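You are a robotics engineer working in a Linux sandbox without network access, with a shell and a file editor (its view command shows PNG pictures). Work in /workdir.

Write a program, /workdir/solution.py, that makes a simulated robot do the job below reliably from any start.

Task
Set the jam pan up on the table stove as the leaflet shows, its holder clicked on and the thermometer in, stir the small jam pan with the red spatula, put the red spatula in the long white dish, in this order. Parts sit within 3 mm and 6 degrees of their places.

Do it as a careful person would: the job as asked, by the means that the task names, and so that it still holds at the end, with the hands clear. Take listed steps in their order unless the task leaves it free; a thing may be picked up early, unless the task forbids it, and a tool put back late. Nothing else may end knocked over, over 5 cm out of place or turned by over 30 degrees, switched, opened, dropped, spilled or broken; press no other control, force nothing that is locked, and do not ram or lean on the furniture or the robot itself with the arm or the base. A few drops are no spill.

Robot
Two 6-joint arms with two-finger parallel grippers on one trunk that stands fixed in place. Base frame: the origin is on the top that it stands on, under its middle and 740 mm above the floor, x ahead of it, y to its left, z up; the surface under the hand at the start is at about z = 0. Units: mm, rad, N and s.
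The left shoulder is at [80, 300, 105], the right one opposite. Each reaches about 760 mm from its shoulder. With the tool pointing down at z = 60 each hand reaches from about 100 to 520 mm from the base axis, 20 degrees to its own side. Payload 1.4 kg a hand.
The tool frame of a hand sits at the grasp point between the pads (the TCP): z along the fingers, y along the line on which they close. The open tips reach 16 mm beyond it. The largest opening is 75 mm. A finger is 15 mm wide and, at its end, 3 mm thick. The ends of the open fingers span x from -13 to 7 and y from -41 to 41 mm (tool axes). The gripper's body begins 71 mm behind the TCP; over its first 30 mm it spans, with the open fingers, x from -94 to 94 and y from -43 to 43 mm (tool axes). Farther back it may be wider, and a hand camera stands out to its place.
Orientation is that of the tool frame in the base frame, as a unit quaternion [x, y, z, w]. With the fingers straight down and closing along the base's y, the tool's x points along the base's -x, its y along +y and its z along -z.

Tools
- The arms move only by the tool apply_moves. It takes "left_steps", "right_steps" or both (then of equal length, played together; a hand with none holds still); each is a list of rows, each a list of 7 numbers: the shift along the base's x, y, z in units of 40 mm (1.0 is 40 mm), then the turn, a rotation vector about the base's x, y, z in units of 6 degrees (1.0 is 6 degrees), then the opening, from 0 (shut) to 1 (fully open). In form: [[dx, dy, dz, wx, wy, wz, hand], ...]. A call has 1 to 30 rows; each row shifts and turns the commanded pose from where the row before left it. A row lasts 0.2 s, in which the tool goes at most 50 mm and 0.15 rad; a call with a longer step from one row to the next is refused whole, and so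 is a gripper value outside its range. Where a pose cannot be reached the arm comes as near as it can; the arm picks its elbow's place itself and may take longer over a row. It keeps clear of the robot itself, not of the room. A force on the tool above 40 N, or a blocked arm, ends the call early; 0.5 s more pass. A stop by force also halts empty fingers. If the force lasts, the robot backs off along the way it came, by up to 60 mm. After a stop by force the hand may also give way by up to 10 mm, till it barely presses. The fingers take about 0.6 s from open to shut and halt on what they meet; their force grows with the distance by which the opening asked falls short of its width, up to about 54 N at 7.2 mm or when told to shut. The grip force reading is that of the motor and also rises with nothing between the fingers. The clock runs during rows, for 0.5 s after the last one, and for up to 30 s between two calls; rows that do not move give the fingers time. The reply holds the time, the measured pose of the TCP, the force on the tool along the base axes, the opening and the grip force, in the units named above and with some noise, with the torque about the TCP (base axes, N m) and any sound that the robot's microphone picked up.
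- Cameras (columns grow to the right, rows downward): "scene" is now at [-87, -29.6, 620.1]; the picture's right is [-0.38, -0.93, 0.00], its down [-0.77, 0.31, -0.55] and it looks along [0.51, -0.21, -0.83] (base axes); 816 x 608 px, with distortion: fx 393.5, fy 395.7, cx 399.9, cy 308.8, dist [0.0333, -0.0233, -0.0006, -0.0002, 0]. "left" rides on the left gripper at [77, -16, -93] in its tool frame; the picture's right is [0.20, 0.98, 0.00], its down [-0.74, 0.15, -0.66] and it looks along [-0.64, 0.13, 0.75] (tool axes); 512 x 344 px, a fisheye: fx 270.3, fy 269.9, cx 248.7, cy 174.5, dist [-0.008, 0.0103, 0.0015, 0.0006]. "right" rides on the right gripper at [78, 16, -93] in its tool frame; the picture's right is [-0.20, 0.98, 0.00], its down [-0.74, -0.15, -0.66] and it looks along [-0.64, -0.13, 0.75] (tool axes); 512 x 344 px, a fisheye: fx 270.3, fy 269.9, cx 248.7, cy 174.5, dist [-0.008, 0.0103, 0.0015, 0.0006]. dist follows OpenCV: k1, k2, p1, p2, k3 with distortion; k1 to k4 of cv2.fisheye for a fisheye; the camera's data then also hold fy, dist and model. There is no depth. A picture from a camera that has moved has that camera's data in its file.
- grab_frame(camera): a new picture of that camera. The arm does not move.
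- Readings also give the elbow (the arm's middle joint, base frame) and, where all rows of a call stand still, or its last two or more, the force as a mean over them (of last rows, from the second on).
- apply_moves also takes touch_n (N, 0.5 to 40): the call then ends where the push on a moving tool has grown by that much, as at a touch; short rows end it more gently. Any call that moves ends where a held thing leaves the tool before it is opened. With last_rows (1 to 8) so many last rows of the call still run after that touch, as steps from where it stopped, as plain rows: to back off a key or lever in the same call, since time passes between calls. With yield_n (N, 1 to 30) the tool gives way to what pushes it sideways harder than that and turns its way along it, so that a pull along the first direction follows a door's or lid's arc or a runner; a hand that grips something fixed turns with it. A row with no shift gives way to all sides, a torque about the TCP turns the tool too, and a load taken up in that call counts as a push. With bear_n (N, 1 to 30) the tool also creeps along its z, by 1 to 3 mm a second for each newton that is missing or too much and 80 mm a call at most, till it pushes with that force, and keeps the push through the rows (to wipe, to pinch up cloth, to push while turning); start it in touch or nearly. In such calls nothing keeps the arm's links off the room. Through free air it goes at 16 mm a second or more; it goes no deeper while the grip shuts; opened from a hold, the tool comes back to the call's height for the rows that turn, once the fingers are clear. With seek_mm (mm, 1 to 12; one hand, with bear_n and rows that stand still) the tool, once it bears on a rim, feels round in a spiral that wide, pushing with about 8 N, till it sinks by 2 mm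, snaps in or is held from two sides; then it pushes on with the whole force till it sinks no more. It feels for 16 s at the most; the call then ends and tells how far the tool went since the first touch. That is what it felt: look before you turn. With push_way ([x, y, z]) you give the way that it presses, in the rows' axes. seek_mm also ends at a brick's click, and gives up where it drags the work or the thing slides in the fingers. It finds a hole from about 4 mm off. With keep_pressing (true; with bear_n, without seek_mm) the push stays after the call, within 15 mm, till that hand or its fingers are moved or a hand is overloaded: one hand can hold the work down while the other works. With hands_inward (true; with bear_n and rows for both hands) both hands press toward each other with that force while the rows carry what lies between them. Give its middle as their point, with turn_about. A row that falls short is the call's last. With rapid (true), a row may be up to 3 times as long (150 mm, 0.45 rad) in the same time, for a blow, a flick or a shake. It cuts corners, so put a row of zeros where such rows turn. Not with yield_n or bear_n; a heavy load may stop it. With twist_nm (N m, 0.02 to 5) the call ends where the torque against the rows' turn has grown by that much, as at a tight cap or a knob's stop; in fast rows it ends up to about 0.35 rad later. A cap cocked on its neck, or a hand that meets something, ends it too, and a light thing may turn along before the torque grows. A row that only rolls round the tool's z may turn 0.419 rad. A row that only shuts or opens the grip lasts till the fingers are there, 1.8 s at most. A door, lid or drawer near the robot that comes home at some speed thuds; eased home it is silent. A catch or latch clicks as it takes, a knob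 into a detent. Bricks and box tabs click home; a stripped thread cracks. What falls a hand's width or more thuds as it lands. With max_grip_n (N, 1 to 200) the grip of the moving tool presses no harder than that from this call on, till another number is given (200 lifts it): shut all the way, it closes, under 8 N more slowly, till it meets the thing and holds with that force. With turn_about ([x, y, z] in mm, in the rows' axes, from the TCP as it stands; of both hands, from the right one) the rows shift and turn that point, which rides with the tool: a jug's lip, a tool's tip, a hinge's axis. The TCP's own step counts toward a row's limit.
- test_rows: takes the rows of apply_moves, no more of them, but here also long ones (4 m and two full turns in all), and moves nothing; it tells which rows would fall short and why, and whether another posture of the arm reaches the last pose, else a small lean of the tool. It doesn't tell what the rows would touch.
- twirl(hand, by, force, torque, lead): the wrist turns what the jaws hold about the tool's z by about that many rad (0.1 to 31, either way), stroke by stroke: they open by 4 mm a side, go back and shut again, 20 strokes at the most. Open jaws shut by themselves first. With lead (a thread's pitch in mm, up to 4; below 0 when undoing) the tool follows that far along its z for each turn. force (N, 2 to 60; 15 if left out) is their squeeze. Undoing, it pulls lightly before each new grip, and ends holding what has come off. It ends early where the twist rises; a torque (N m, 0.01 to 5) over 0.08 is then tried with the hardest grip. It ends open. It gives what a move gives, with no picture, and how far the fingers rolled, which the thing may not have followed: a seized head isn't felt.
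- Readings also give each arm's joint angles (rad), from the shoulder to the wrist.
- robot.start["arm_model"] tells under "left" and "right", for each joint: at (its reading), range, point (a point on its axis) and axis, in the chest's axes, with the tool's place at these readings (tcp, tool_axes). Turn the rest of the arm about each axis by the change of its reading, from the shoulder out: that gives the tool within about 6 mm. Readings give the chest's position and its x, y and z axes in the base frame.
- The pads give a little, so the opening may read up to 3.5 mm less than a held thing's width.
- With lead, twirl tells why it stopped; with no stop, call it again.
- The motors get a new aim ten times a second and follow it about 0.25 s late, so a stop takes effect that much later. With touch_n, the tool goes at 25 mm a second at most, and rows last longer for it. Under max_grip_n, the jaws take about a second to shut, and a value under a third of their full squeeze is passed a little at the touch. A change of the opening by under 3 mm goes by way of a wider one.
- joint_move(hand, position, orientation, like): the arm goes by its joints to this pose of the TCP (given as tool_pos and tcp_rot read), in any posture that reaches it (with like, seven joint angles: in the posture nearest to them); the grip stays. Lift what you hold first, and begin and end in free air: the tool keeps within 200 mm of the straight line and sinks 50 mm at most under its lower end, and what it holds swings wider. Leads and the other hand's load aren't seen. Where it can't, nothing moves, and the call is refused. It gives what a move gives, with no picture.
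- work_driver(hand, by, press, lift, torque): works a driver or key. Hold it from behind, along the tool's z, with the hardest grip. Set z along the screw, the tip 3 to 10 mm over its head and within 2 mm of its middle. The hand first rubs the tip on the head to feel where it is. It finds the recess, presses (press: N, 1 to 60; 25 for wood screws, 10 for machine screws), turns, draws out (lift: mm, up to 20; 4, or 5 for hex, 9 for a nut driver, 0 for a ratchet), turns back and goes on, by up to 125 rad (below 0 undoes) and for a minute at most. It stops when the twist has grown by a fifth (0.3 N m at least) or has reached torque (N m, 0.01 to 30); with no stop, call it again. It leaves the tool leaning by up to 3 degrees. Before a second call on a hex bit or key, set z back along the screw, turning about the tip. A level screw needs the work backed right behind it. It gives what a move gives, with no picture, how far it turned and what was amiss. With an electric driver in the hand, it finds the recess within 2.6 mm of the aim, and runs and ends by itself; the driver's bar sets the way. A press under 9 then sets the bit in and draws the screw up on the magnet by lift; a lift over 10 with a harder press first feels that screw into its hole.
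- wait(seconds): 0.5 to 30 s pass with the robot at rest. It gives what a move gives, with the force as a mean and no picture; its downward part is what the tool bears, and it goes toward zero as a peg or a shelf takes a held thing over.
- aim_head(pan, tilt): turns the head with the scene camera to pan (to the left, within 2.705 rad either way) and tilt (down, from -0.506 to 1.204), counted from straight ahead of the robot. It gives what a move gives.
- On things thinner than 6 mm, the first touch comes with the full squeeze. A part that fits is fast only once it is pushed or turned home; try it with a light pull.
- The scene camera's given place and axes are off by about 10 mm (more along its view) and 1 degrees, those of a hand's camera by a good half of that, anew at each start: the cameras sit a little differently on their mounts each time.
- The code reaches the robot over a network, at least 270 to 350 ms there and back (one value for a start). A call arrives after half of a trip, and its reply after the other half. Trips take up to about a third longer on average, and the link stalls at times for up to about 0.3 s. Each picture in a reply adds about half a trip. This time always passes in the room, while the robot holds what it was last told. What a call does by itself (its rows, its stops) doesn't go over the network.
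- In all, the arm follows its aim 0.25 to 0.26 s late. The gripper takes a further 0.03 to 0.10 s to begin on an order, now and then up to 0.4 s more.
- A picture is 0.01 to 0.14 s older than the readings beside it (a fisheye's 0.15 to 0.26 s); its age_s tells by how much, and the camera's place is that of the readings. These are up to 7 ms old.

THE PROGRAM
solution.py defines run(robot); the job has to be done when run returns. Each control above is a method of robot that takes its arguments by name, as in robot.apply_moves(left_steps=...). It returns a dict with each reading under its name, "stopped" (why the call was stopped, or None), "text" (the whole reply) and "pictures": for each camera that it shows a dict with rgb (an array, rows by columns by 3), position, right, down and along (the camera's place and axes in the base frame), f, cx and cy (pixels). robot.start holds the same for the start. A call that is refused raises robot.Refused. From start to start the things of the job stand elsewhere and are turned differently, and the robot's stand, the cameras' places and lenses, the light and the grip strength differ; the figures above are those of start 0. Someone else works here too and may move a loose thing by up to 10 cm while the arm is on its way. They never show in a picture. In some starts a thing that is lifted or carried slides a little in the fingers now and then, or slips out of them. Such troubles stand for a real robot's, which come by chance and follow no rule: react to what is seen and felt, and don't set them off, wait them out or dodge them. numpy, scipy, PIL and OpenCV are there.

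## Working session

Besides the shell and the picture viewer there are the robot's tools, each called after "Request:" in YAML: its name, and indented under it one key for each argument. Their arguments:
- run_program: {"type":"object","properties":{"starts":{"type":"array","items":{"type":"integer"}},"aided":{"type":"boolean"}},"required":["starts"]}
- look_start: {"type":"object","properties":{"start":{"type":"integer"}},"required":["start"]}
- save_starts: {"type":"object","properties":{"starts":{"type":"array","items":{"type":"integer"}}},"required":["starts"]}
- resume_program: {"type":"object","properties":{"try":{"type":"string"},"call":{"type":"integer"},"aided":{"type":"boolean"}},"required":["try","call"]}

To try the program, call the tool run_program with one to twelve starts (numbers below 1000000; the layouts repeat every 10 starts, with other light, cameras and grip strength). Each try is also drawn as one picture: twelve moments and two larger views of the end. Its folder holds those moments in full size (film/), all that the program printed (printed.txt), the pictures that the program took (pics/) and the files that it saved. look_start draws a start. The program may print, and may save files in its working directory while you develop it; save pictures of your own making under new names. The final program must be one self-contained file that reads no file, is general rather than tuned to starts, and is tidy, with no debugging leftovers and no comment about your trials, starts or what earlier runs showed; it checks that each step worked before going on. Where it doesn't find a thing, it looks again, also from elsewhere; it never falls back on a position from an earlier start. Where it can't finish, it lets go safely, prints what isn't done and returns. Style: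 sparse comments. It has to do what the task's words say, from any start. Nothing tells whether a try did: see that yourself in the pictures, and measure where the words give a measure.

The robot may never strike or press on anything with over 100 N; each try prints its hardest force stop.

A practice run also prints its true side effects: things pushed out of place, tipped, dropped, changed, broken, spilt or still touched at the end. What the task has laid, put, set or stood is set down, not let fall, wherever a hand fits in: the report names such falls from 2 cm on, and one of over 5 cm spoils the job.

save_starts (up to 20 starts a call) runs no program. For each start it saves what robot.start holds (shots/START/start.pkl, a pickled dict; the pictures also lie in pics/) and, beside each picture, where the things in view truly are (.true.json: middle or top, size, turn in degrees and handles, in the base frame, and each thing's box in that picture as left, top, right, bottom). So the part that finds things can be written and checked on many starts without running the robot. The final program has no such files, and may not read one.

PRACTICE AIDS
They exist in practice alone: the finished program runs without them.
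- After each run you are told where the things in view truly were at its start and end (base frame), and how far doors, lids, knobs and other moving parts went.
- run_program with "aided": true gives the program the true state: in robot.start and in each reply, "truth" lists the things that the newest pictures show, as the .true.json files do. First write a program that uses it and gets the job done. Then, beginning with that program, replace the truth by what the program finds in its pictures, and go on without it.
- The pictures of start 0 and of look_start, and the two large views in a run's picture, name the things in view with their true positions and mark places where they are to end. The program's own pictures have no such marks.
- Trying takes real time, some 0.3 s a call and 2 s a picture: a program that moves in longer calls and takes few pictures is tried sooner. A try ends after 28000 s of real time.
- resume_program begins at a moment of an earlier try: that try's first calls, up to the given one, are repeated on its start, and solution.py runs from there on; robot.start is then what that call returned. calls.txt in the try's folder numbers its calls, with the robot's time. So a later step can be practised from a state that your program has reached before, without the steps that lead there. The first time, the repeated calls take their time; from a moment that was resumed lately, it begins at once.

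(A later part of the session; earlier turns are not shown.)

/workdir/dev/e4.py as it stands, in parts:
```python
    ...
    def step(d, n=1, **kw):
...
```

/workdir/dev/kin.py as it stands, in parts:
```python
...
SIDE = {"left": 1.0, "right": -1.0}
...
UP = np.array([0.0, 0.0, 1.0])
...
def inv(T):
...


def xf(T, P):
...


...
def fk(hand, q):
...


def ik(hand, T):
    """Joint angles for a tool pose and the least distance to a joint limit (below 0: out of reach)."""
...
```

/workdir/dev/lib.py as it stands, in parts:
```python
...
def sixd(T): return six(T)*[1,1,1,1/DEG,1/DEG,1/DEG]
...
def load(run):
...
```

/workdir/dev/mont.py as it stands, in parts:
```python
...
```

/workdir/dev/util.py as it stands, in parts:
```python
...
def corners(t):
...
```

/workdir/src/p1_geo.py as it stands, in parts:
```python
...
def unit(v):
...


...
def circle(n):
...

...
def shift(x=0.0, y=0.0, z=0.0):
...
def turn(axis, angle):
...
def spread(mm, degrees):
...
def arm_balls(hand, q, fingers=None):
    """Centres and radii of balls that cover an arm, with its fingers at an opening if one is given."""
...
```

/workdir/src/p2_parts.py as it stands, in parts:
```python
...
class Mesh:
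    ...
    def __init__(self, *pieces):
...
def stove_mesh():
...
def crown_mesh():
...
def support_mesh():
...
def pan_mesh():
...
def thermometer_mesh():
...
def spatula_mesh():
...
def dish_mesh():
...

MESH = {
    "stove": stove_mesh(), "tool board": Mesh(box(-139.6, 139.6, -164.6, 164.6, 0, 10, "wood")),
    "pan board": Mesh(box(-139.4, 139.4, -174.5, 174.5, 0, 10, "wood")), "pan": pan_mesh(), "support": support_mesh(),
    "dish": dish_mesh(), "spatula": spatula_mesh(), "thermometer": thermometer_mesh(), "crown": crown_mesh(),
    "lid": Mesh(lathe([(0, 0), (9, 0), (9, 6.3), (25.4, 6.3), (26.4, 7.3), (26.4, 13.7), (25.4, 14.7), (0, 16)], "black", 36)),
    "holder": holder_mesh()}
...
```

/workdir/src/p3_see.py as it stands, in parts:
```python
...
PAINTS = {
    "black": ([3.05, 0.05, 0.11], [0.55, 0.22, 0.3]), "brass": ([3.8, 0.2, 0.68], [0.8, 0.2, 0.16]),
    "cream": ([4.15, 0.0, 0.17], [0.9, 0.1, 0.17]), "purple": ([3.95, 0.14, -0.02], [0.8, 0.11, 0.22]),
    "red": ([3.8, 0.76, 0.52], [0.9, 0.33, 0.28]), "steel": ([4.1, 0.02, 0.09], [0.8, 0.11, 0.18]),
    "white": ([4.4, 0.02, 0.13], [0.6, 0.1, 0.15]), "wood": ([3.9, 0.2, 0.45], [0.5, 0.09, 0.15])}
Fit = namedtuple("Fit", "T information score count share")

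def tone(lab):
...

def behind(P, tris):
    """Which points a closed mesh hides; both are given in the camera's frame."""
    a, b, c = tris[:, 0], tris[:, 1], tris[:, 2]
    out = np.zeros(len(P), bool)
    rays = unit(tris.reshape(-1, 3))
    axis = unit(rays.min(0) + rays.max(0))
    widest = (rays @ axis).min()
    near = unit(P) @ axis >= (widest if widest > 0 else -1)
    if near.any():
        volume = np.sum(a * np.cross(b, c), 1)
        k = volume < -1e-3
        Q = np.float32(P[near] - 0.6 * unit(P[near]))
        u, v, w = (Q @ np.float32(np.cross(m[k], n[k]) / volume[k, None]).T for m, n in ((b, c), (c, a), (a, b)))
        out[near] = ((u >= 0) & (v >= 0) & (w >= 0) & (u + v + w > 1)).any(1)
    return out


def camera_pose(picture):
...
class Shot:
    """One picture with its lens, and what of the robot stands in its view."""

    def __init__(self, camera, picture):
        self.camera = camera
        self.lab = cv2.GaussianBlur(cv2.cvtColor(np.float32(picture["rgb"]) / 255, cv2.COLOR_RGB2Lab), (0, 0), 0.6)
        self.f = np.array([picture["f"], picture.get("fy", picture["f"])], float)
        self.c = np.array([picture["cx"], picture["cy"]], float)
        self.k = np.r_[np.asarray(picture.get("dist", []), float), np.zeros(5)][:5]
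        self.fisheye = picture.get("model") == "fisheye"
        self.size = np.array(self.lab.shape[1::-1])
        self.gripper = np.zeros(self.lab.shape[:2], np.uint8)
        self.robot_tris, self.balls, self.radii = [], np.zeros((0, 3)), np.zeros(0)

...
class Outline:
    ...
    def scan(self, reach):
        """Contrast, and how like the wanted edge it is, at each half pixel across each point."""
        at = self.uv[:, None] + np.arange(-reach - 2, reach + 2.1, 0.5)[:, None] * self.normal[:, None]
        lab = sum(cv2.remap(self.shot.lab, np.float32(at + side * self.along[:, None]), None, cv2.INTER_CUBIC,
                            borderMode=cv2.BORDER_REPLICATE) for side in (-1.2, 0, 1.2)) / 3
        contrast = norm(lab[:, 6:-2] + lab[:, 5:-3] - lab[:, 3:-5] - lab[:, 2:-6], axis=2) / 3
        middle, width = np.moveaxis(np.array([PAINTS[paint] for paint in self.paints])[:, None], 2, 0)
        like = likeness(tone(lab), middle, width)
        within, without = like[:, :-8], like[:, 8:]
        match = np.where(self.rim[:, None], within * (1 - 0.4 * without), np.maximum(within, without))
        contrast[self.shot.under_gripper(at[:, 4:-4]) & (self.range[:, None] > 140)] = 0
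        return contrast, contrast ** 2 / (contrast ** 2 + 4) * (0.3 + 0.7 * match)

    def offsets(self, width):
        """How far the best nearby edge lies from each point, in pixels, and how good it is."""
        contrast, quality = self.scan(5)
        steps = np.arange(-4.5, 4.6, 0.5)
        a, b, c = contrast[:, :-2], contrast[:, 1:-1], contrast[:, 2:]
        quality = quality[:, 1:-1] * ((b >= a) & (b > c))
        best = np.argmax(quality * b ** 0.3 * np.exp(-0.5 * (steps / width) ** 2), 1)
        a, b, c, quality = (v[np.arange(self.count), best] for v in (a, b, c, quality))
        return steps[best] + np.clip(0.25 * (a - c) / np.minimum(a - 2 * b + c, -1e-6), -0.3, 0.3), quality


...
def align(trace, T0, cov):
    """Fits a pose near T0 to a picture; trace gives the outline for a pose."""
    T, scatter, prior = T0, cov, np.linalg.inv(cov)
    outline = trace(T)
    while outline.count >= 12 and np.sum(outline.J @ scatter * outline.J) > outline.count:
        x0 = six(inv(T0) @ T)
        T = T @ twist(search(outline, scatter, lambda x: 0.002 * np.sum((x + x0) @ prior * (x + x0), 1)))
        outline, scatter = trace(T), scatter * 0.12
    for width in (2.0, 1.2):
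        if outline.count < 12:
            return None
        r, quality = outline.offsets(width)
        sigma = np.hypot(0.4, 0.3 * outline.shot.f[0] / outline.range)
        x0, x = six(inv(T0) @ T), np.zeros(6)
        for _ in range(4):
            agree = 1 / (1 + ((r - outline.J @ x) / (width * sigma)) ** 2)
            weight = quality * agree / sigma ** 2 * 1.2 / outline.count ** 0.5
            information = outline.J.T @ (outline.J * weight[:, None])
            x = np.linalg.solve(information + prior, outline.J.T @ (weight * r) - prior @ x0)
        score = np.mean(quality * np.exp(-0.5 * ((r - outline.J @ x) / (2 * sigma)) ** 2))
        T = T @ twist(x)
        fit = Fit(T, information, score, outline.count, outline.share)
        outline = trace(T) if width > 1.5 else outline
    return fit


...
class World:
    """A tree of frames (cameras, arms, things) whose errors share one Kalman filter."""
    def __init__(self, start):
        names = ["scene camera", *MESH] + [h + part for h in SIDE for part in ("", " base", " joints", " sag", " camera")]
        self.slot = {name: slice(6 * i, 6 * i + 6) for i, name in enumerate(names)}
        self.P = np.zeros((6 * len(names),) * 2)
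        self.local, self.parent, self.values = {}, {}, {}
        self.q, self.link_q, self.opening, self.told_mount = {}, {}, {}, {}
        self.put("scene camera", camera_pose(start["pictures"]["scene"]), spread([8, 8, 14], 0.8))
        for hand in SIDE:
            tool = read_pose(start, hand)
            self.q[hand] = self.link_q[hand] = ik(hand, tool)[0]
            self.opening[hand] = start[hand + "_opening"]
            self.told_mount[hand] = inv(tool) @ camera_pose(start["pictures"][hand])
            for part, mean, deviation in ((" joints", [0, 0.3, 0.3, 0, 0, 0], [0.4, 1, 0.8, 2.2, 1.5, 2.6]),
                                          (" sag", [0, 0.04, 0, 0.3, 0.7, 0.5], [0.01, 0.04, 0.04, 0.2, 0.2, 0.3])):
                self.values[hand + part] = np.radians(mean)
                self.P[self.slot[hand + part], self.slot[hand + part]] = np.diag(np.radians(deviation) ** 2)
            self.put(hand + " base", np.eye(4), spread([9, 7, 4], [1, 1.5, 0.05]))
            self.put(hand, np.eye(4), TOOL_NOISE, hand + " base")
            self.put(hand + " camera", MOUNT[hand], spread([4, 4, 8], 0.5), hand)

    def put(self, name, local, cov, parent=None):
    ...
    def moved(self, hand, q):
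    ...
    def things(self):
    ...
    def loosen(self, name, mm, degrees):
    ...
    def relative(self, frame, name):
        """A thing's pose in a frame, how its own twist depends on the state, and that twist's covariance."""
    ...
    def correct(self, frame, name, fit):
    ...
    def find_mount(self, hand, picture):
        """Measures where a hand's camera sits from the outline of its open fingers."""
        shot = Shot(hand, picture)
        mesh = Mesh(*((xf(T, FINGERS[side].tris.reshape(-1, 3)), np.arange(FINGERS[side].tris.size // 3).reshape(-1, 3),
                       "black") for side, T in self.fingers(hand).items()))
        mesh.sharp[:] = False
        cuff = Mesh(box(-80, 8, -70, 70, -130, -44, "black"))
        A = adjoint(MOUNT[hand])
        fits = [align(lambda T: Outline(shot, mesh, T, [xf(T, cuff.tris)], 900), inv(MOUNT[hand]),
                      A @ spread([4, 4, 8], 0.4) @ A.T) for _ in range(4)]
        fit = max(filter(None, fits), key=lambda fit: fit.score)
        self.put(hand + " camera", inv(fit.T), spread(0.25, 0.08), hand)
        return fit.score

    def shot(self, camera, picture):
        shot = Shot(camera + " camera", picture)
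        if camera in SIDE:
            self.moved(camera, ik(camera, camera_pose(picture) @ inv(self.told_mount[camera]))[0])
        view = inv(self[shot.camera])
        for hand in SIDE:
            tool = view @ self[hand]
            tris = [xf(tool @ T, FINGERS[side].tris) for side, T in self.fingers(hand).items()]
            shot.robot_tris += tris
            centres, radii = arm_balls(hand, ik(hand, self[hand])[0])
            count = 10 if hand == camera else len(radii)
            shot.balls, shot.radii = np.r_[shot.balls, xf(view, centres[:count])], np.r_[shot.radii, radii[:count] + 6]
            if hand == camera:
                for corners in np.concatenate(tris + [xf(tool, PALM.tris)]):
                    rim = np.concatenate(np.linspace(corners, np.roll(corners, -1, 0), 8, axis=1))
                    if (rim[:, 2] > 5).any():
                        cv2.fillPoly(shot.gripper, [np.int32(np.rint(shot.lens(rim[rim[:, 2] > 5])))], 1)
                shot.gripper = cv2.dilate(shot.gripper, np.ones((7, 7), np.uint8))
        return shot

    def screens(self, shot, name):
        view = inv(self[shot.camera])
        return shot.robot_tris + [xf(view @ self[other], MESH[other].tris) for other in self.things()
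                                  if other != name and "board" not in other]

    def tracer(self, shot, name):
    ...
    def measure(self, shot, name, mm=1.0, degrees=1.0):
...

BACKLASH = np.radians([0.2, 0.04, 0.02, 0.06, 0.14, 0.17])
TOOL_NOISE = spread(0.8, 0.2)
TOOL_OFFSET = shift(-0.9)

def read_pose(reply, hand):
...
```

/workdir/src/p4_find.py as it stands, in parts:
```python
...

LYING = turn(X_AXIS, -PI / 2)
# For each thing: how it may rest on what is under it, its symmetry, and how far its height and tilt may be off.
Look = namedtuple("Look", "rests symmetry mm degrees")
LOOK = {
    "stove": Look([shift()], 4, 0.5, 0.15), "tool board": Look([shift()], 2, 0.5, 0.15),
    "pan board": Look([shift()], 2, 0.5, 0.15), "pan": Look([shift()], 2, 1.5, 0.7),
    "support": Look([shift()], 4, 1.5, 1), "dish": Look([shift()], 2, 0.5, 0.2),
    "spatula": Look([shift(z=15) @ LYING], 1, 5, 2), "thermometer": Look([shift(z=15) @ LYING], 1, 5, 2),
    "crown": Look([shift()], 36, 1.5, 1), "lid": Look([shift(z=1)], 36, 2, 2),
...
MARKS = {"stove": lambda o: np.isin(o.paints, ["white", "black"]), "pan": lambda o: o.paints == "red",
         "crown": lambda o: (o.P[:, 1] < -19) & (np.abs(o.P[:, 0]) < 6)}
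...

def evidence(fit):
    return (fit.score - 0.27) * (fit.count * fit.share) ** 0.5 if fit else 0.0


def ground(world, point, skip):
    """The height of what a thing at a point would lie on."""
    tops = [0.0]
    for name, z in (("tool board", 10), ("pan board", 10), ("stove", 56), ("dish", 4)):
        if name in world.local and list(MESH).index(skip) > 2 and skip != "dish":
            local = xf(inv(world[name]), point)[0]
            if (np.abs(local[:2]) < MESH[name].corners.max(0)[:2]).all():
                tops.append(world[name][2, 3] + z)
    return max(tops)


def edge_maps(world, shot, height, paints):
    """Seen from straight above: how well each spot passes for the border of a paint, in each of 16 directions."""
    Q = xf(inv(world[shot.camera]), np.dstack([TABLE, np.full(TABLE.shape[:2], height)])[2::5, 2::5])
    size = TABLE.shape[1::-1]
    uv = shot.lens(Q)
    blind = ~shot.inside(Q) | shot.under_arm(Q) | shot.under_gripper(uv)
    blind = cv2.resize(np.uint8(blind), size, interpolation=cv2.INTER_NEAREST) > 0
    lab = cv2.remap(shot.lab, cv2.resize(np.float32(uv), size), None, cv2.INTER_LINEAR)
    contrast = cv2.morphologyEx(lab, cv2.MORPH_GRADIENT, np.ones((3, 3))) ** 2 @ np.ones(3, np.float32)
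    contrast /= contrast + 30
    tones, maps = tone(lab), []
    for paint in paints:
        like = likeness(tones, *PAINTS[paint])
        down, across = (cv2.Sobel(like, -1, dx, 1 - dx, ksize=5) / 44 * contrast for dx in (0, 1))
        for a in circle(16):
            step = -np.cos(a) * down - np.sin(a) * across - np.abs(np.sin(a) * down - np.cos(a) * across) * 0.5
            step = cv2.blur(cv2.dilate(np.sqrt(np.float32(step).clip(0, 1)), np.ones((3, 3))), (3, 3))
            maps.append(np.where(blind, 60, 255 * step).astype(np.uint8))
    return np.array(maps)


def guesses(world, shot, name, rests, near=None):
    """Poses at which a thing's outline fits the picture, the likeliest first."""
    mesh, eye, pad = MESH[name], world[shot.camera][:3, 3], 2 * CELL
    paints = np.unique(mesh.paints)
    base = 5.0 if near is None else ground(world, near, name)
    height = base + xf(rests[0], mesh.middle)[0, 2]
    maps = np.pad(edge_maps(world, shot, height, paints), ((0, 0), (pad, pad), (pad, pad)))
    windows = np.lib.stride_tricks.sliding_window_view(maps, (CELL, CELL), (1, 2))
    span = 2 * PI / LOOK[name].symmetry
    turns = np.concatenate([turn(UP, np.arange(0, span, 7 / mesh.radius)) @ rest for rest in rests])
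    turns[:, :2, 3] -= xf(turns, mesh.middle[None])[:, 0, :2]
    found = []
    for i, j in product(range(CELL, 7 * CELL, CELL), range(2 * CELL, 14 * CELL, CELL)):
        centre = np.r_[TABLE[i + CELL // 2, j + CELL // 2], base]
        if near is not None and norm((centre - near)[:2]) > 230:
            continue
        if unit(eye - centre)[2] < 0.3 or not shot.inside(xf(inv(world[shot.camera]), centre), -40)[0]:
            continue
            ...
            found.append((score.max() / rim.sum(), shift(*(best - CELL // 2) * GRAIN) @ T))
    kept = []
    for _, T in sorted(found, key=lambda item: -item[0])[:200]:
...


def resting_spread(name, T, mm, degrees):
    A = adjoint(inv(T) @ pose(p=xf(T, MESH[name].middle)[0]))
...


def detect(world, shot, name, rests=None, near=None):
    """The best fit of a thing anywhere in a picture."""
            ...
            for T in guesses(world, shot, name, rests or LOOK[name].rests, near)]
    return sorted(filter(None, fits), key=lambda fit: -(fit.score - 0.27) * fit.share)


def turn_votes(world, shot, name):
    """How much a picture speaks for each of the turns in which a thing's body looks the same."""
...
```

View /workdir/tmp/a.png

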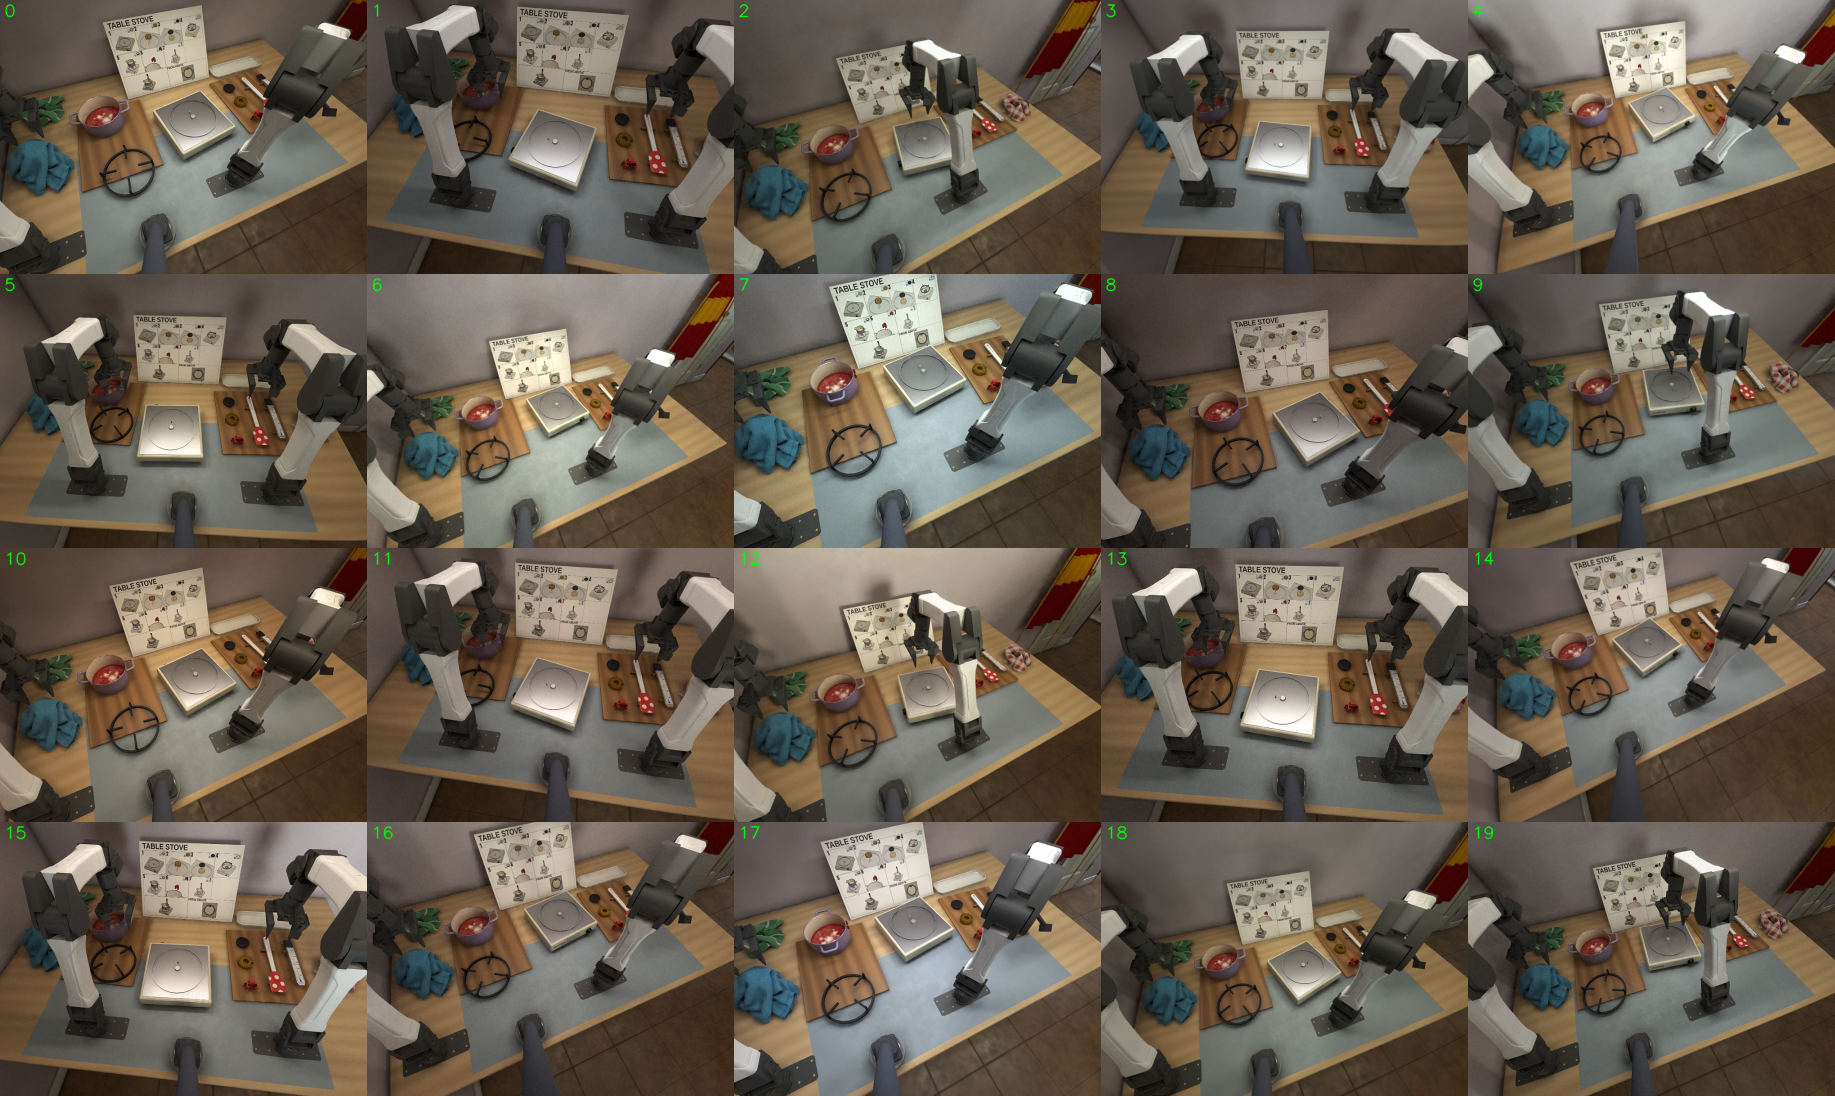

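```bash
cd /workdir/dev; cat > t.py <<'E'
from lib import *
D=[]
for st in range(10):
    s,L,O=load(f'007_start{st}');D.append((camera_pose(s['pictures']['scene'])[:3,3],O))
print([d[0] for d in D[:4]])
names=[n for n in MESH if 'board' not in n]
for h in SIDE:
  for q2,q3,q4 in [(-75,160,50),(-60,150,50),(-50,140,65)]:
    for q1 in (20,0,-20,-40,-60):
        q=np.radians([q1,q2,q3,q4,90,0]);c,r=arm_balls(h,q,75);v={}
        for eye,O in D:
            for n in names:
                P=xf(O[n],MESH[n].skin)-eye;al=unit(P)@(c-eye).T
                hid=((np.sum((c-eye)**2,1)-al**2<(r+6)**2)&(al<norm(P,axis=1,keepdims=True))).any(1)
                v.setdefault(n,[]).append(1-hid.mean())
        print(h,(q1,q2,q3,q4),fk(h,q)[:3,3].round(),'low %.0f'%(c[:,2]-r)[10:].min(),'elbow',c[5].round(),' '.join('%s %.1f'%(n[:3],min(v[n])) for n in names if min(v[n])<.95))
E
python t.py
```

```text
[array([-87. , -29.6, 620.1]), array([-82.6,  10.9, 619.4]), array([-82.6, -35.7, 627.6]), array([-80.9,   4.5, 620.5])]
left (20, -75, 160, 50) [194. 251.  53.] low 37 elbow [-161.  380.  173.] sup 0.2
left (0, -75, 160, 50) [203. 300.  53.] low 37 elbow [-175.  300.  173.] sup 0.3
left (-20, -75, 160, 50) [194. 349.  53.] low 37 elbow [-161.  220.  173.] sup 0.5
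left (-40, -75, 160, 50) [169. 392.  53.] low 37 elbow [-120.  149.  173.] sup 0.6
left (-60, -75, 160, 50) [131. 424.  53.] low 37 elbow [-58.  96. 173.] sup 0.9
left (20, -60, 150, 50) [208. 246.  85.] low 68 elbow [-136.  371.  237.] pan 0.9 sup 0.1
left (0, -60, 150, 50) [217. 300.  85.] low 68 elbow [-149.  300.  237.] sup 0.2
left (-20, -60, 150, 50) [208. 354.  85.] low 68 elbow [-136.  229.  237.] sup 0.5
left (-40, -60, 150, 50) [180. 401.  85.] low 68 elbow [-100.  166.  237.] sup 0.8
left (-60, -60, 150, 50) [139. 436.  85.] low 68 elbow [-44. 119. 237.] sup 0.9
left (20, -50, 140, 65) [177. 257.  98.] low 81 elbow [-111.  362.  275.] pan 0.8 sup 0.1
left (0, -50, 140, 65) [184. 300.  98.] low 81 elbow [-122.  300.  275.] sup 0.3
left (-20, -50, 140, 65) [177. 343.  98.] low 81 elbow [-111.  238.  275.] sup 0.6
left (-40, -50, 140, 65) [155. 380.  98.] low 81 elbow [-80. 183. 275.] sup 0.8
left (-60, -50, 140, 65) [122. 408.  98.] low 81 elbow [-31. 142. 275.] sup 0.8
right (20, -75, 160, 50) [ 194. -251.   53.] low 37 elbow [-161. -380.  173.] sto 0.7 spa 0.6 the 0.7 hol 0.5
right (0, -75, 160, 50) [ 203. -300.   53.] low 37 elbow [-175. -300.  173.] sto 0.7 spa 0.7 the 0.7 cro 0.5 hol 0.0
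right (-20, -75, 160, 50) [ 194. -349.   53.] low 37 elbow [-161. -220.  173.] sto 0.8 spa 0.8 the 0.7 cro 0.5 hol 0.0
right (-40, -75, 160, 50) [ 169. -392.   53.] low 37 elbow [-120. -149.  173.] sto 0.9 spa 0.6 hol 0.0
right (-60, -75, 160, 50) [ 131. -424.   53.] low 37 elbow [-58. -96. 173.] spa 0.6 hol 0.0
right (20, -60, 150, 50) [ 208. -246.   85.] low 68 elbow [-136. -371.  237.] sto 0.6 spa 0.4 the 0.3 cro 0.0 lid 0.8 hol 0.0
right (0, -60, 150, 50) [ 217. -300.   85.] low 68 elbow [-149. -300.  237.] sto 0.7 spa 0.2 the 0.4 cro 0.0 lid 0.3 hol 0.0
right (-20, -60, 150, 50) [ 208. -354.   85.] low 68 elbow [-136. -229.  237.] sto 0.8 spa 0.1 the 0.6 cro 0.0 lid 0.9 hol 0.0
right (-40, -60, 150, 50) [ 180. -401.   85.] low 68 elbow [-100. -166.  237.] spa 0.2 the 0.2 cro 0.2 hol 0.0
right (-60, -60, 150, 50) [ 139. -436.   85.] low 68 elbow [ -44. -119.  237.] spa 0.4 the 0.5 hol 0.0
right (20, -50, 140, 65) [ 177. -257.   98.] low 81 elbow [-111. -362.  275.] sto 0.5 spa 0.0 the 0.1 cro 0.0 lid 0.0 hol 0.0
right (0, -50, 140, 65) [ 184. -300.   98.] low 81 elbow [-122. -300.  275.] sto 0.7 spa 0.0 the 0.0 cro 0.0 lid 0.0 hol 0.0
right (-20, -50, 140, 65) [ 177. -343.   98.] low 81 elbow [-111. -238.  275.] sto 0.8 spa 0.0 the 0.0 cro 0.0 lid 0.7 hol 0.0
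right (-40, -50, 140, 65) [ 155. -380.   98.] low 81 elbow [ -80. -183.  275.] sto 0.9 spa 0.2 the 0.0 cro 0.2 hol 0.0
right (-60, -50, 140, 65) [ 122. -408.   98.] low 81 elbow [ -31. -142.  275.] spa 0.4 the 0.2 hol 0.0
```

```bash
cd /workdir/src; cat > ../dev/ed.py <<'E'
def edit(f,*pairs):
    f='/workdir/src/'+f;s=open(f).read()
    for a,b in zip(pairs[::2],pairs[1::2]):
        if isinstance(a,tuple):
            i=s.index(a[0]);j=s.index(a[1],i) if a[1] else len(s);s=s[:i]+b+s[j:]
        else:
            assert s.count(a)==1,(s.count(a),a);s=s.replace(a,b)
    open(f,'w').write(s)
E
cd ../dev; python - <<'E'
from ed import edit
edit('p2_parts.py',('MESH = {','    "lid": Mesh'),'''MESH = {
    "stove": stove_mesh(), "pan": pan_mesh(), "support": support_mesh(), "spatula": spatula_mesh(),
    "thermometer": thermometer_mesh(), "dish": dish_mesh(), "crown": crown_mesh(),
''')
edit('p3_see.py',', "wood": ([3.9, 0.2, 0.45], [0.5, 0.09, 0.15])','',
'"T information score count share"','"T information score border count share"',
'''    def __init__(self, camera, picture):
        self.camera = camera
        self.lab = cv2.GaussianBlur(cv2.cvtColor(np.float32(picture["rgb"]) / 255, cv2.COLOR_RGB2Lab), (0, 0), 0.6)
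''','''    def __init__(self, camera, picture, gains):
        self.camera = camera
        rgb = np.float32(picture["rgb"] * gains).clip(0, 1)
        self.lab = cv2.GaussianBlur(cv2.cvtColor(rgb, cv2.COLOR_RGB2Lab), (0, 0), 0.6)
''',
'def behind(','''def white_balance(pictures):
    """Gains that bring the brightest pale spots of a camera's pictures to a standard off-white."""
    rgb = np.concatenate([cv2.blur(np.float32(picture["rgb"]), (3, 3))[::3, ::3].reshape(-1, 3) for picture in pictures])
    rgb = rgb[(rgb.max(1) < 250) & (rgb.min(1) > 0.62 * rgb.max(1))]
    return np.array([0.74, 0.72, 0.66]) / np.median(rgb[rgb[:, 1] >= np.percentile(rgb[:, 1], 92)], axis=0)


def behind(''',
('        lab = sum(cv2.remap','        middle, width = np.mov'),'''        a, b, c = (cv2.remap(self.shot.lab, np.float32(at + side * self.along[:, None]), None, cv2.INTER_CUBIC,
                             borderMode=cv2.BORDER_REPLICATE) for side in (-1.2, 0, 1.2))
        lab, askew = (a + b + c) / 3, np.sum((a - c)[:, 4:-4] ** 2, 2)
        contrast = norm(lab[:, 6:-2] + lab[:, 5:-3] - lab[:, 3:-5] - lab[:, 2:-6], axis=2) / 3
''',
'contrast ** 2 / (contrast ** 2 + 4)','contrast ** 2 / (contrast ** 2 + askew + 2.5)',
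'''    def offsets(self''','''    def border(self):
        """How clearly the paint ends at the silhouette."""
        at = self.uv[:, None] + np.array([-3, -2, -1, 2.5, 4])[:, None] * self.normal[:, None]
        like = self.likeness(cv2.remap(self.shot.lab, np.float32(at), None, cv2.INTER_LINEAR))
        return np.sum((like[:, :3].max(1) - like[:, 3:].mean(1)).clip(0) * self.rim) / (self.rim.sum() + 1)

    def likeness(self, lab):
        return likeness(tone(lab), *np.moveaxis(np.array([PAINTS[paint] for paint in self.paints])[:, None], 2, 0))

    def offsets(self''',
('        middle, width = np.mov','        within, without'),'        like = self.likeness(lab)\n',
'score, outline.count, outline.share','score, outline.border(), outline.count, outline.share',
'shot = Shot(hand, picture)','shot = Shot(hand, picture, self.gains[hand])',
'shot = Shot(camera + " camera", picture)','shot = Shot(camera + " camera", picture, self.gains[camera])',
'self.told_mount = {}, {}, {}, {}','self.told_mount, self.gains = {}, {}, {}, {}, {}',
'np.eye(4), spread([9, 7, 4], [1, 1.5, 0.05]))','turn(Y_AXIS, -DEG), spread([11, 3.5, 3], [0.25, 0.5, 0.05]))',
'[0, 0.3, 0.3, 0, 0, 0], [0.4, 1, 0.8, 2.2, 1.5, 2.6]','[0, 0.5, 0.5, 0, 0, 0], [0.45, 0.7, 0.7, 2.6, 1.8, 2.6]',
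'''        return shot.robot_tris + [xf(view @ self[other], MESH[other].tris) for other in self.things()
                                  if other != name and "board" not in other]''','''        return shot.robot_tris + [xf(view @ self[other], MESH[other].tris) for other in self.things() if other != name]''')
edit('p4_find.py',('    "stove": Look','    "support"'),'    "stove": Look([shift()], 4, 0.5, 0.15), "pan": Look([shift()], 2, 1.5, 0.7),\n',
('def ground(','def edge_maps'),'''def ground(world, point, name):
    """The height of what a thing at a point would lie on."""
    if name in ("stove", "dish"):
        return 0.0
    for other, top in (("stove", PLATE), ("dish", DISH_FLOOR)):
        if other in world.local and (np.abs(xf(inv(world[other]), point)[0]) < MESH[other].corners.max(0))[:2].all():
            return top
    return BOARD


''','LYING = turn','BOARD, PLATE, DISH_FLOOR = 10.0, 55.8, 4.0\nLYING = turn',
'base = 5.0 if near is None else ground(world, near, name)','base = ground(world, np.zeros(3) if near is None else near, name)',
'key=lambda fit: -(fit.score - 0.27) * fit.share)','key=merit, reverse=True)',
'def ground(','''def merit(fit):
    return fit.score * (fit.border * fit.share) ** 0.5


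def ground(''')
E
cat > r3.py <<'E'
from lib import *
def err(n,A,B):
    return min(norm(xf(A@S,MESH[n].skin)-xf(B,MESH[n].skin),axis=1).max() for S in turn(UP,circle(LOOK[n].symmetry)))
res={};cols={}
for st in eval(sys.argv[1]):
    s,L,O=load(f'007_start{st}');W=World(s);O={n:O[n] for n in MESH}
    for c in ('scene','left','right'): W.gains[c]=white_balance([l['pictures'][c] for l in L if l['cam']==c])
    print(st,*[g*255 for g in W.gains.values()],[W.find_mount(h,L[4+i]['pictures'][h]).round(2) for i,h in enumerate(SIDE)],flush=True)
    for n,T in O.items(): W.put(n,T,spread(.5,.3))
    for i,l in enumerate(L):
        for h in SIDE: W.moved(h,ik(h,read_pose(l,h))[0])
        sh=W.shot(l['cam'],l['pictures'][l['cam']])
        for k in range(2):
            F={n:W.measure(sh,n) for n in MESH}
            for n in sorted(F,key=lambda n:-evidence(F[n]))[:1+9*k]:
                if evidence(F[n])>1.5: W.correct(sh.camera,n,F[n])
        if max(map(evidence,F.values()))<1.5: continue
        for n in MESH:
            if F[n] and F[n].share>.5:
                o=W.tracer(sh,n)(F[n].T);t=tone(cv2.remap(sh.lab,np.float32(o.uv-2*o.normal)[None],None,cv2.INTER_CUBIC)[0])
                for p in set(o.paints): cols.setdefault((str(p),n),[]).append(t[(o.paints==p)&o.rim])
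            keep=dict(W.local)
            for m in list(MESH)[list(MESH).index(n):]: del W.local[m]
            D=detect(W,sh,n);C=W[sh.camera];W.local=keep
            good=[f for f in D if err(n,C@f.T,O[n])<15];bad=[f for f in D if err(n,C@f.T,O[n])>=15]
            res.setdefault(n,[]).append((st,i,F[n],good[:1],bad[:1],[err(n,C@f.T,O[n]) for f in bad[:1]]))
pickle.dump((res,cols),open(sys.argv[2],'wb'))
E
cat > r4.py <<'E'
from lib import *
A,B=[pickle.load(open(f,'rb')) for f in ('d1.pkl','d2.pkl')]
for n in MESH:
    R=A[0][n]+B[0][n];print(n)
    for cam in (0,1):
        o=''
        for st in range(10):
            r=[x for x in R if x[0]==st and (x[1]%3>0)==cam]
            b=max([(merit(x[4][0]),x[5][0]) for x in r if x[4]]+[(0,0)])
            o+=' %2.0f %2.0f/%2.0f(%3.0f)'%(100*max([merit(x[2]) for x in r if x[2]]+[0]),100*max([merit(x[3][0]) for x in r if x[3]]+[0]),100*b[0],b[1])
        print('  ',o)
if len(sys.argv)>1:
  for k in sorted(A[1]):
    t=np.concatenate(A[1][k]+B[1].get(k,[]));print(k,len(t),*np.percentile(t,[8,50,92],axis=0).T)
E
time (python r3.py "range(5)" d1.pkl > o1 & python r3.py "range(5,10)" d2.pkl > o2; wait; cat o1 o2); python r4.py 1
```

```text
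0 [0.89 0.91 0.93] [1.02 1.02 1.03] [0.98 0.97 0.98] [np.float64(0.64), np.float64(0.73)]
1 [1.13 1.16 1.15] [1.01 1.04 1.06] [0.97 1.03 1.07] [np.float64(0.72), np.float64(0.7)]
2 [1.   1.   1.03] [1.13 1.12 1.1 ] [1.03 1.04 1.1 ] [np.float64(0.71), np.float64(0.69)]
3 [0.99 0.99 0.98] [0.97 0.98 0.98] [0.93 0.98 0.99] [np.float64(0.73), np.float64(0.72)]
4 [0.88 0.87 0.85] [0.82 0.82 0.78] [0.86 0.84 0.84] [np.float64(0.6), np.float64(0.51)]
5 [1.04 1.09 1.15] [0.89 0.91 0.96] [1.09 1.08 1.14] [np.float64(0.71), np.float64(0.72)]
6 [0.94 0.94 0.95] [1.31 1.29 1.31] [0.98 0.93 0.91] [np.float64(0.66), np.float64(0.64)]
7 [0.85 0.79 0.77] [0.91 0.91 0.9 ] [0.8  0.77 0.77] [np.float64(0.62), np.float64(0.75)]
8 [1.04 1.08 1.08] [0.94 0.96 0.95] [0.82 0.84 0.86] [np.float64(0.7), np.float64(0.68)]
9 [1.02 1.   1.01] [1.16 1.19 1.21] [1.01 1.04 1.1 ] [np.float64(0.72), np.float64(0.71)]
stove
    30 31/ 9(591) 33 32/ 6(410) 29 27/10(598) 29 28/ 9(377) 27 26/11(509) 30 29/12(838) 27 25/18( 25) 23 22/ 8(601) 30 29/10(589) 29 27/19( 16)
    22 21/ 9( 25) 28 29/14(383) 22 22/ 7(369) 29 29/13(461) 25 23/ 9( 76) 28 27/16(436) 24 22/ 7(326) 23 22/ 7(493) 25 27/ 8(391) 27 27/ 8(333)
pan
    44 40/25( 63) 37 34/26(158) 45 40/26(155) 36 32/21(147) 42 38/23(147) 34 32/23(150) 39 37/23(157) 39 39/24( 88) 43 38/25(155) 41 38/24(145)
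    37 34/27(141) 44 39/27( 91) 43 38/26(155) 42 38/26(146) 38 35/27(142) 45 41/28(150) 37 32/26(131) 45 45/28(124) 41 37/25( 84) 43 37/29(108)
support
    50 50/27( 56) 52 52/29( 46) 49 49/27( 48) 52 52/28( 67) 42 43/25( 47) 59 59/31( 59) 38 37/21( 54) 47 46/24( 48) 53 53/28( 51) 46 47/26( 33)
    52 52/26( 54) 36 37/24( 47) 47 47/24( 46) 43 43/26( 62) 41 42/22( 53) 45 45/19( 68) 43 43/23( 60) 50 50/27( 48) 51 51/25( 49) 50 51/24( 65)
spatula
    61 60/50(339) 61 60/33(338) 58 60/45(339) 62 60/33(341) 60 61/43(316) 62 62/35(338) 49 51/43(339) 59 59/37(307) 62 61/49(105) 61 62/50(313)
    54 53/43(104) 49 51/33(356) 56 55/50( 15) 49 51/31(341) 57 57/40(106) 48 50/34(551) 58 58/43(107) 53 55/45(341) 48 48/33(108) 58 60/51(106)
thermometer
    31 39/32(219) 36 39/24(230) 24  0/26( 19) 36 43/26(445) 29 32/28(308) 37 42/39(443) 21 20/27(306) 22 34/27(309) 32 32/29(224) 28 31/25(307)
    37 39/38( 17) 32 35/29(700) 40 42/35(236) 40 37/32(228) 41 44/35(234) 36 34/35(689) 38 39/42( 15) 41  0/42( 16) 36 39/33(237) 38 40/35(239)
dish
    46 44/36( 86) 59 59/28(451) 33 31/30(442) 63 60/28(457) 34 33/28(707) 63 60/30(453) 31 26/29(443) 40 40/28(706) 41 42/29(463) 39 37/27(470)
    57 55/36(419) 59 58/36(708) 48 44/40(488) 64 64/40(707) 53 51/39(686) 63 62/39(434) 52 51/32(450) 58 57/31(456) 60 58/36(444) 53 53/44(446)
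crown
    45 43/ 0(  0) 43 42/ 1(238) 42 41/ 6( 42) 47 45/ 0(  0) 31 30/ 5( 42) 46 42/ 6(541) 38 34/ 3(156) 40 39/ 0(  0) 36 39/ 9( 41) 39 36/ 2(177)
    40 40/ 0(257) 40 37/ 6( 98) 40 39/ 0(  0) 42 38/ 3(558) 37 37/ 1(209) 38 40/ 5( 73) 38 36/ 0(303) 40 37/ 0(  0) 41 38/ 0(  0) 39 36/ 3(138)
lid
    84 85/24(326) 84 84/17(458) 82 84/19(331) 84 84/19(535) 71 74/21(385) 85 88/20(408) 64 65/14(383) 80 81/20(345) 86 85/19(313) 82 82/11(955)
    74 75/13(803) 83 83/19(638) 79 79/13(185) 85 85/23(629) 75 74/19(801) 81 79/17(574) 76 75/14(801) 83 84/14(187) 69 70/14(801) 81 82/16(616)
holder
    35 33/14( 50) 42 45/17( 37) 30 28/14( 46) 33 35/16( 38) 25 25/17( 35) 37 38/13( 39) 26 29/14( 43) 38 39/19( 39) 34 35/17( 37) 29 28/13( 16)
    41 42/15( 33) 27  0/14( 38) 34 35/23( 46) 21  0/12( 54) 33 33/15( 28) 25  0/15( 56) 34 36/18( 19) 45 45/17( 36) 36 38/21( 39) 41 41/25( 34)
('black', 'lid') 1813 [2.98 3.18 3.32] [0.01 0.04 0.08] [0.07 0.12 0.18]
('black', 'stove') 327 [2.92 3.27 4.4 ] [-0.05 -0.02 -0.  ] [0.01 0.08 0.17]
('black', 'support') 15492 [2.95 3.25 3.55] [-0.02  0.02  0.09] [0.02 0.09 0.2 ]
('black', 'thermometer') 474 [3.05 3.25 3.63] [0.02 0.07 0.13] [0.12 0.19 0.31]
('brass', 'crown') 2711 [3.39 3.75 3.98] [0.11 0.16 0.39] [0.6  0.69 0.75]
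('cream', 'stove') 5619 [3.8  4.13 4.51] [-0.05 -0.02  0.06] [0.08 0.14 0.31]
('purple', 'pan') 18894 [3.5  3.97 4.26] [0.06 0.13 0.19] [-0.13  0.    0.19]
('red', 'holder') 2672 [3.4  3.65 3.97] [0.48 0.73 0.84] [0.43 0.54 0.63]
('red', 'pan') 298 [3.39 3.94 4.31] [0.07 0.21 0.83] [0.13 0.22 0.53]
('red', 'spatula') 1881 [3.91 4.04 4.54] [0.04 0.74 0.88] [0.08 0.5  0.63]
('steel', 'stove') 11051 [3.78 4.1  4.49] [-0.02 -0.    0.02] [0.02 0.06 0.1 ]
('steel', 'thermometer') 1894 [3.78 4.09 4.48] [-0.01  0.04  0.12] [0.06 0.15 0.32]
('white', 'dish') 4664 [3.86 4.16 4.39] [-0.02 -0.    0.04] [0.11 0.16 0.24]
('white', 'spatula') 2235 [4.38 4.5  4.59] [-0.02 -0.01  0.01] [0.06 0.08 0.1 ]
('white', 'stove') 226 [3.81 4.08 4.3 ] [-0.02 -0.01  0.01] [0.05 0.07 0.1 ]
real	8m35.505s
user	16m50.193s
sys	0m6.691s
```

```bash
cd /workdir/dev; python - <<'E'
from ed import edit
edit('p3_see.py',('        return np.sum((like[:, :3]','    def likeness(self'),'''        step = (like[:, :3].max(1) - like[:, 3:].mean(1)).clip(0.03)
        groups = [self.rim & (self.paints == paint) for paint in set(self.paints)]
        logs = [np.log(step[k].mean()) for k in groups if k.sum() > 0.12 * self.rim.sum()]
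        return np.exp(np.mean(logs)) if logs else 0.0

''',
'"T information score border count share"','"T information score border count share"',
'"black": ([3.05, 0.05, 0.11], [0.55, 0.22, 0.3])','"black": ([3.1, 0.03, 0.11], [0.6, 0.2, 0.28])',
'"cream": ([4.15, 0.0, 0.17], [0.9, 0.1, 0.17])','"cream": ([4.15, -0.01, 0.18], [0.9, 0.1, 0.15])',
'"white": ([4.4, 0.02, 0.13], [0.6, 0.1, 0.15])','"white": ([4.35, 0.0, 0.12], [0.65, 0.09, 0.15])',
'        view = inv(self[shot.camera])\n        for hand','        shot.T = self[shot.camera]\n        view = inv(shot.T)\n        for hand',
'        view = inv(self[shot.camera])\n        return shot.robot','        view = inv(shot.T)\n        return shot.robot',
'self.camera = camera\n','self.camera, self.T = camera, camera_pose(picture)\n',
'''

BACKLASH =''','''
    def observe(self, shot, names=None):
        """Corrects the beliefs by a picture, beginning with what shows best; gives the fits that were believed."""
        names, seen = [name for name in names or MESH if name in self.local], {}
        fits = {name: self.measure(shot, name) for name in names}
        order = sorted((name for name in names if fits[name]), key=lambda name: -evidence(name, fits[name]))
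        for name in order:
            fit = self.measure(shot, name) if seen else fits[name]
            T, _, S = self.relative(shot.camera, name)
            doubt = np.trace(S[:3, :3]) ** 0.5 / MESH[name].radius
            if merit(name, fit) > 0.6 and fit.share > min(0.15 + 2 * doubt, 0.45):
                self.loosen(name, 0.1, 0.1)
                self.correct(shot.camera, name, fit)
                seen[name], shot.T = fit, self[shot.camera]
        return seen


def merit(name, fit):
    """How well a fit matches; about 1 where the thing truly is."""
    return fit.score * fit.border ** 0.35 / CLARITY[name] if fit else 0.0


def evidence(name, fit):
    return (merit(name, fit) - 0.5) * (fit.count * fit.share) ** 0.5


CLARITY = {"stove": 0.31, "pan": 0.42, "support": 0.48, "spatula": 0.55, "thermometer": 0.38, "dish": 0.48,
           "crown": 0.43, "lid": 0.75, "holder": 0.37}
BACKLASH =''')
edit('p4_find.py',('def evidence(','def ground('),'',
'Q = xf(inv(world[shot.camera]),','Q = xf(inv(shot.T),','def edge_maps(world, shot','def edge_maps(shot','edge_maps(world, shot, height','edge_maps(shot, height',
'world[shot.camera][:3, 3], 2','shot.T[:3, 3], 2','xf(inv(world[shot.camera]), centre)','xf(inv(shot.T), centre)',
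'"""Poses at which a thing\'s outline fits the picture, the likeliest first."""','"""Scored poses at which a thing\'s silhouette fits a picture."""',
('    kept = []','def resting_spread'),'''    found = sorted(found, key=lambda item: -item[0])[:40]
    rays = [xf(T, mesh.middle)[0] - eye for _, T in found]
    return [(score, shift(*ray * (ground(world, eye + ray, name) - base) / ray[2]) @ T)
            for (score, T), ray in zip(found, rays)]


''',
('def detect(','def turn_votes'),'''def locate(world, shots, name, rests, near=None):
    """Looks for a thing all over some pictures and enters it where they agree on it."""
    kept, best = [], (0.0, None)
    skin, radius = MESH[name].skin, MESH[name].radius
    for _, T in sorted((g for shot in shots for g in guesses(world, shot, name, rests, near)), key=lambda g: -g[0]):
        if len(kept) < 3 + 3 * len(rests) and all(norm(xf(T - K, skin), axis=1).max() > 0.3 * radius for K in kept):
            kept.append(T)
    log = []
    for T in kept:
        fits = [(shot, align(world.tracer(shot, name), inv(shot.T) @ T, resting_spread(name, T, 5, 300 / radius)))
                for shot in shots]
        fits = [(merit(name, fit), fit.share ** 2, shot.T @ fit.T) for shot, fit in fits if fit]
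        if fits:
            total = sum(m * w for m, w, _ in fits) / (sum(w for _, w, _ in fits) + 0.2)
            log.append((total, max(fits, key=lambda f: f[0] * f[1])[2]))
            best = max(best, log[-1], key=lambda item: item[0])
    if best[0] > 0.62:
        world.put(name, best[1], resting_spread(name, best[1], 7, 300 / radius))
    return log


''')
E
cat > r3.py <<'E'
from lib import *
def err(n,A,B):
    return min(norm(xf(A@S,MESH[n].skin)-xf(B,MESH[n].skin),axis=1).max() for S in turn(UP,circle(LOOK[n].symmetry)))
stats=[]
for st in eval(sys.argv[1]):
    s,L,O=load(f'007_start{st}');W=World(s);L=L[:6]+L[9:];t=time.time()
    for c in ('scene','left','right'): W.gains[c]=white_balance([l['pictures'][c] for l in L if l['cam']==c])
    [W.find_mount(h,L[4+i]['pictures'][h]) for i,h in enumerate(SIDE)]
    def shots(cams):
        for l in L:
            if l['cam'] in cams:
                for h in SIDE: W.moved(h,ik(h,read_pose(l,h))[0])
                sh=W.shot(l['cam'],l['pictures'][l['cam']]);W.observe(sh);yield sh
    out='';logs={}
    S=list(shots(['scene']))
    for n in ('stove','pan','support','spatula','lid'): logs[n]=locate(W,S,n,LOOK[n].rests)
    S=list(shots(['scene']))+list(shots(SIDE))
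    for n in MESH:
        if n not in W.local: logs[n]=locate(W,S,n,LOOK[n].rests)
    votes={n:0 for n in MARKS}
    for sh in shots(['scene',*SIDE]):
        for n in MARKS: votes[n]=votes[n]+turn_votes(W,sh,n)
    t=time.time()-t
    for n in MARKS: W.local[n]=W.local[n]@turn(UP,circle(LOOK[n].symmetry)[votes[n].argmax()])
    A=O['stove']@inv(W['stove'])
    for n,lg in logs.items():
        out+=' %s %.0f/%.0f'%(n[:3],100*max([m for m,T in lg if err(n,A@T,O[n])<16]+[0]),100*max([m for m,T in lg if err(n,A@T,O[n])>=16]+[0]))
        out+='(%.1f)'%err(n,A@W[n],O[n]) if n in W.local else '(LOST)'
    print(st,'%.0fs'%t,out,'\n     ',*[(n,np.sort(votes[n])[::-1][:4].round(),round(sixd(inv(A@W[n])@O[n])[5])) for n in MARKS],sixd(A)[5].round(),flush=True)
    for sh in shots(['scene',*SIDE]):
        for n in W.things():
            T=W.local[n];stats.append((n,0,W.measure(sh,n)))
            for k in range(2):
                W.local[n]=shift(*unit(RANDOM.normal(size=2))*RANDOM.uniform(25,90))@T;stats.append((n,1,W.measure(sh,n,3,3)))
            W.local[n]=T
pickle.dump(stats,open(sys.argv[2],'wb'))
E
cat > r4.py <<'E'
from lib import *
S=sum([pickle.load(open(f,'rb')) for f in ('d1.pkl','d2.pkl')],[])
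for n in MESH: print(n,*[np.percentile([merit(n,f) for m,k,f in S if m==n and k==kk and f and f.share>.25],p) for kk,p in((0,[0,5,20,50,95]),(1,[50,80,95,100]))])
E
time (python r3.py "range(5)" d1.pkl > o1 & python r3.py "range(5,10)" d2.pkl > o2; wait; cat o1 o2); python r4.py 1
```

```text
5 48s  sto 91/26(0.0) pan 71/53(3.7) sup 115/70(3.7) spa 102/39(2.9) lid 82/16(3.6) the 101/46(5.2) dis 123/71(1.2) cro 96/7(1.9) hol 98/39(2.2) 
      ('stove', array([  1., -13., -21., -24.]), 0) ('pan', array([ -2., -22.]), 0) ('crown', array([7., 3., 3., 2.]), -3) -0.0
6 48s  sto 82/36(0.0) pan 87/57(4.1) sup 80/50(4.0) spa 88/75(3.5) lid 87/22(3.9) the 100/57(12.1) dis 100/47(3.2) cro 78/11(4.2) hol 84/27(4.6) 
      ('stove', array([ 25., -10., -11., -23.]), 0) ('pan', array([ -2., -33.]), 0) ('crown', array([3., 2., 2., 1.]), -164) -0.0
7 41s  sto 81/27(0.0) pan 88/65(3.4) sup 103/58(2.3) spa 0/99(8.3) lid 94/16(4.9) the 102/51(14.2) dis 109/50(2.9) cro 82/14(3.3) hol 101/40(6.1) 
      ('stove', array([  3., -12., -27., -30.]), 0) ('pan', array([ 26., -17.]), -1) ('crown', array([8., 8., 7., 6.]), -163) 0.0
8 35s  sto 101/25(0.0) pan 85/57(3.5) sup 104/60(2.0) spa 0/101(5.2) lid 82/16(3.4) the 100/62(12.5) dis 109/61(2.5) cro 90/18(2.2) hol 93/33(4.7) 
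      ('stove', array([  4., -11., -17., -24.]), 0) ('pan', array([ -2., -34.]), 0) ('crown', array([7., 6., 4., 3.]), 47) 0.0
9 36s  sto 91/28(0.0) pan 91/59(2.5) sup 97/60(4.3) spa 92/73(3.9) lid 102/23(1.6) the 105/50(8.2) dis 108/54(4.1) cro 84/30(1.4) hol 91/30(2.1) 
      ('stove', array([ 25., -10., -14., -24.]), 0) ('pan', array([ -2., -37.]), 0) ('crown', array([7., 7., 6., 6.]), -152) -1.0Traceback (most recent call last):
  File "/workdir/dev/r3.py", line 22, in <module>
    for n in MARKS: votes[n]=votes[n]+turn_votes(W,sh,n)
                                      ~~~~~~~~~~^^^^^^^^
  File "/workdir/src/p4_find.py", line 115, in turn_votes
    T, screens, votes = world.relative(shot.camera, name)[0], world.screens(shot, name), []
                        ~~~~~~~~~~~~~~^^^^^^^^^^^^^^^^^^^
  File "/workdir/src/p3_see.py", line 289, in relative
    (A, JA), (B, JB) = self.chain(frame), self.chain(name)
                                          ~~~~~~~~~~^^^^^^
  File "/workdir/src/p3_see.py", line 234, in chain
    T, J = self.chain(self.parent[name])
                      ~~~~~~~~~~~^^^^^^
KeyError: 'pan'

real	3m50.092s
user	4m51.879s
sys	0m0.817s
Traceback (most recent call last):
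  File "/workdir/dev/r4.py", line 2, in <module>
    S=sum([pickle.load(open(f,'rb')) for f in ('d1.pkl','d2.pkl')],[])
TypeError: can only concatenate list (not "tuple") to list
```

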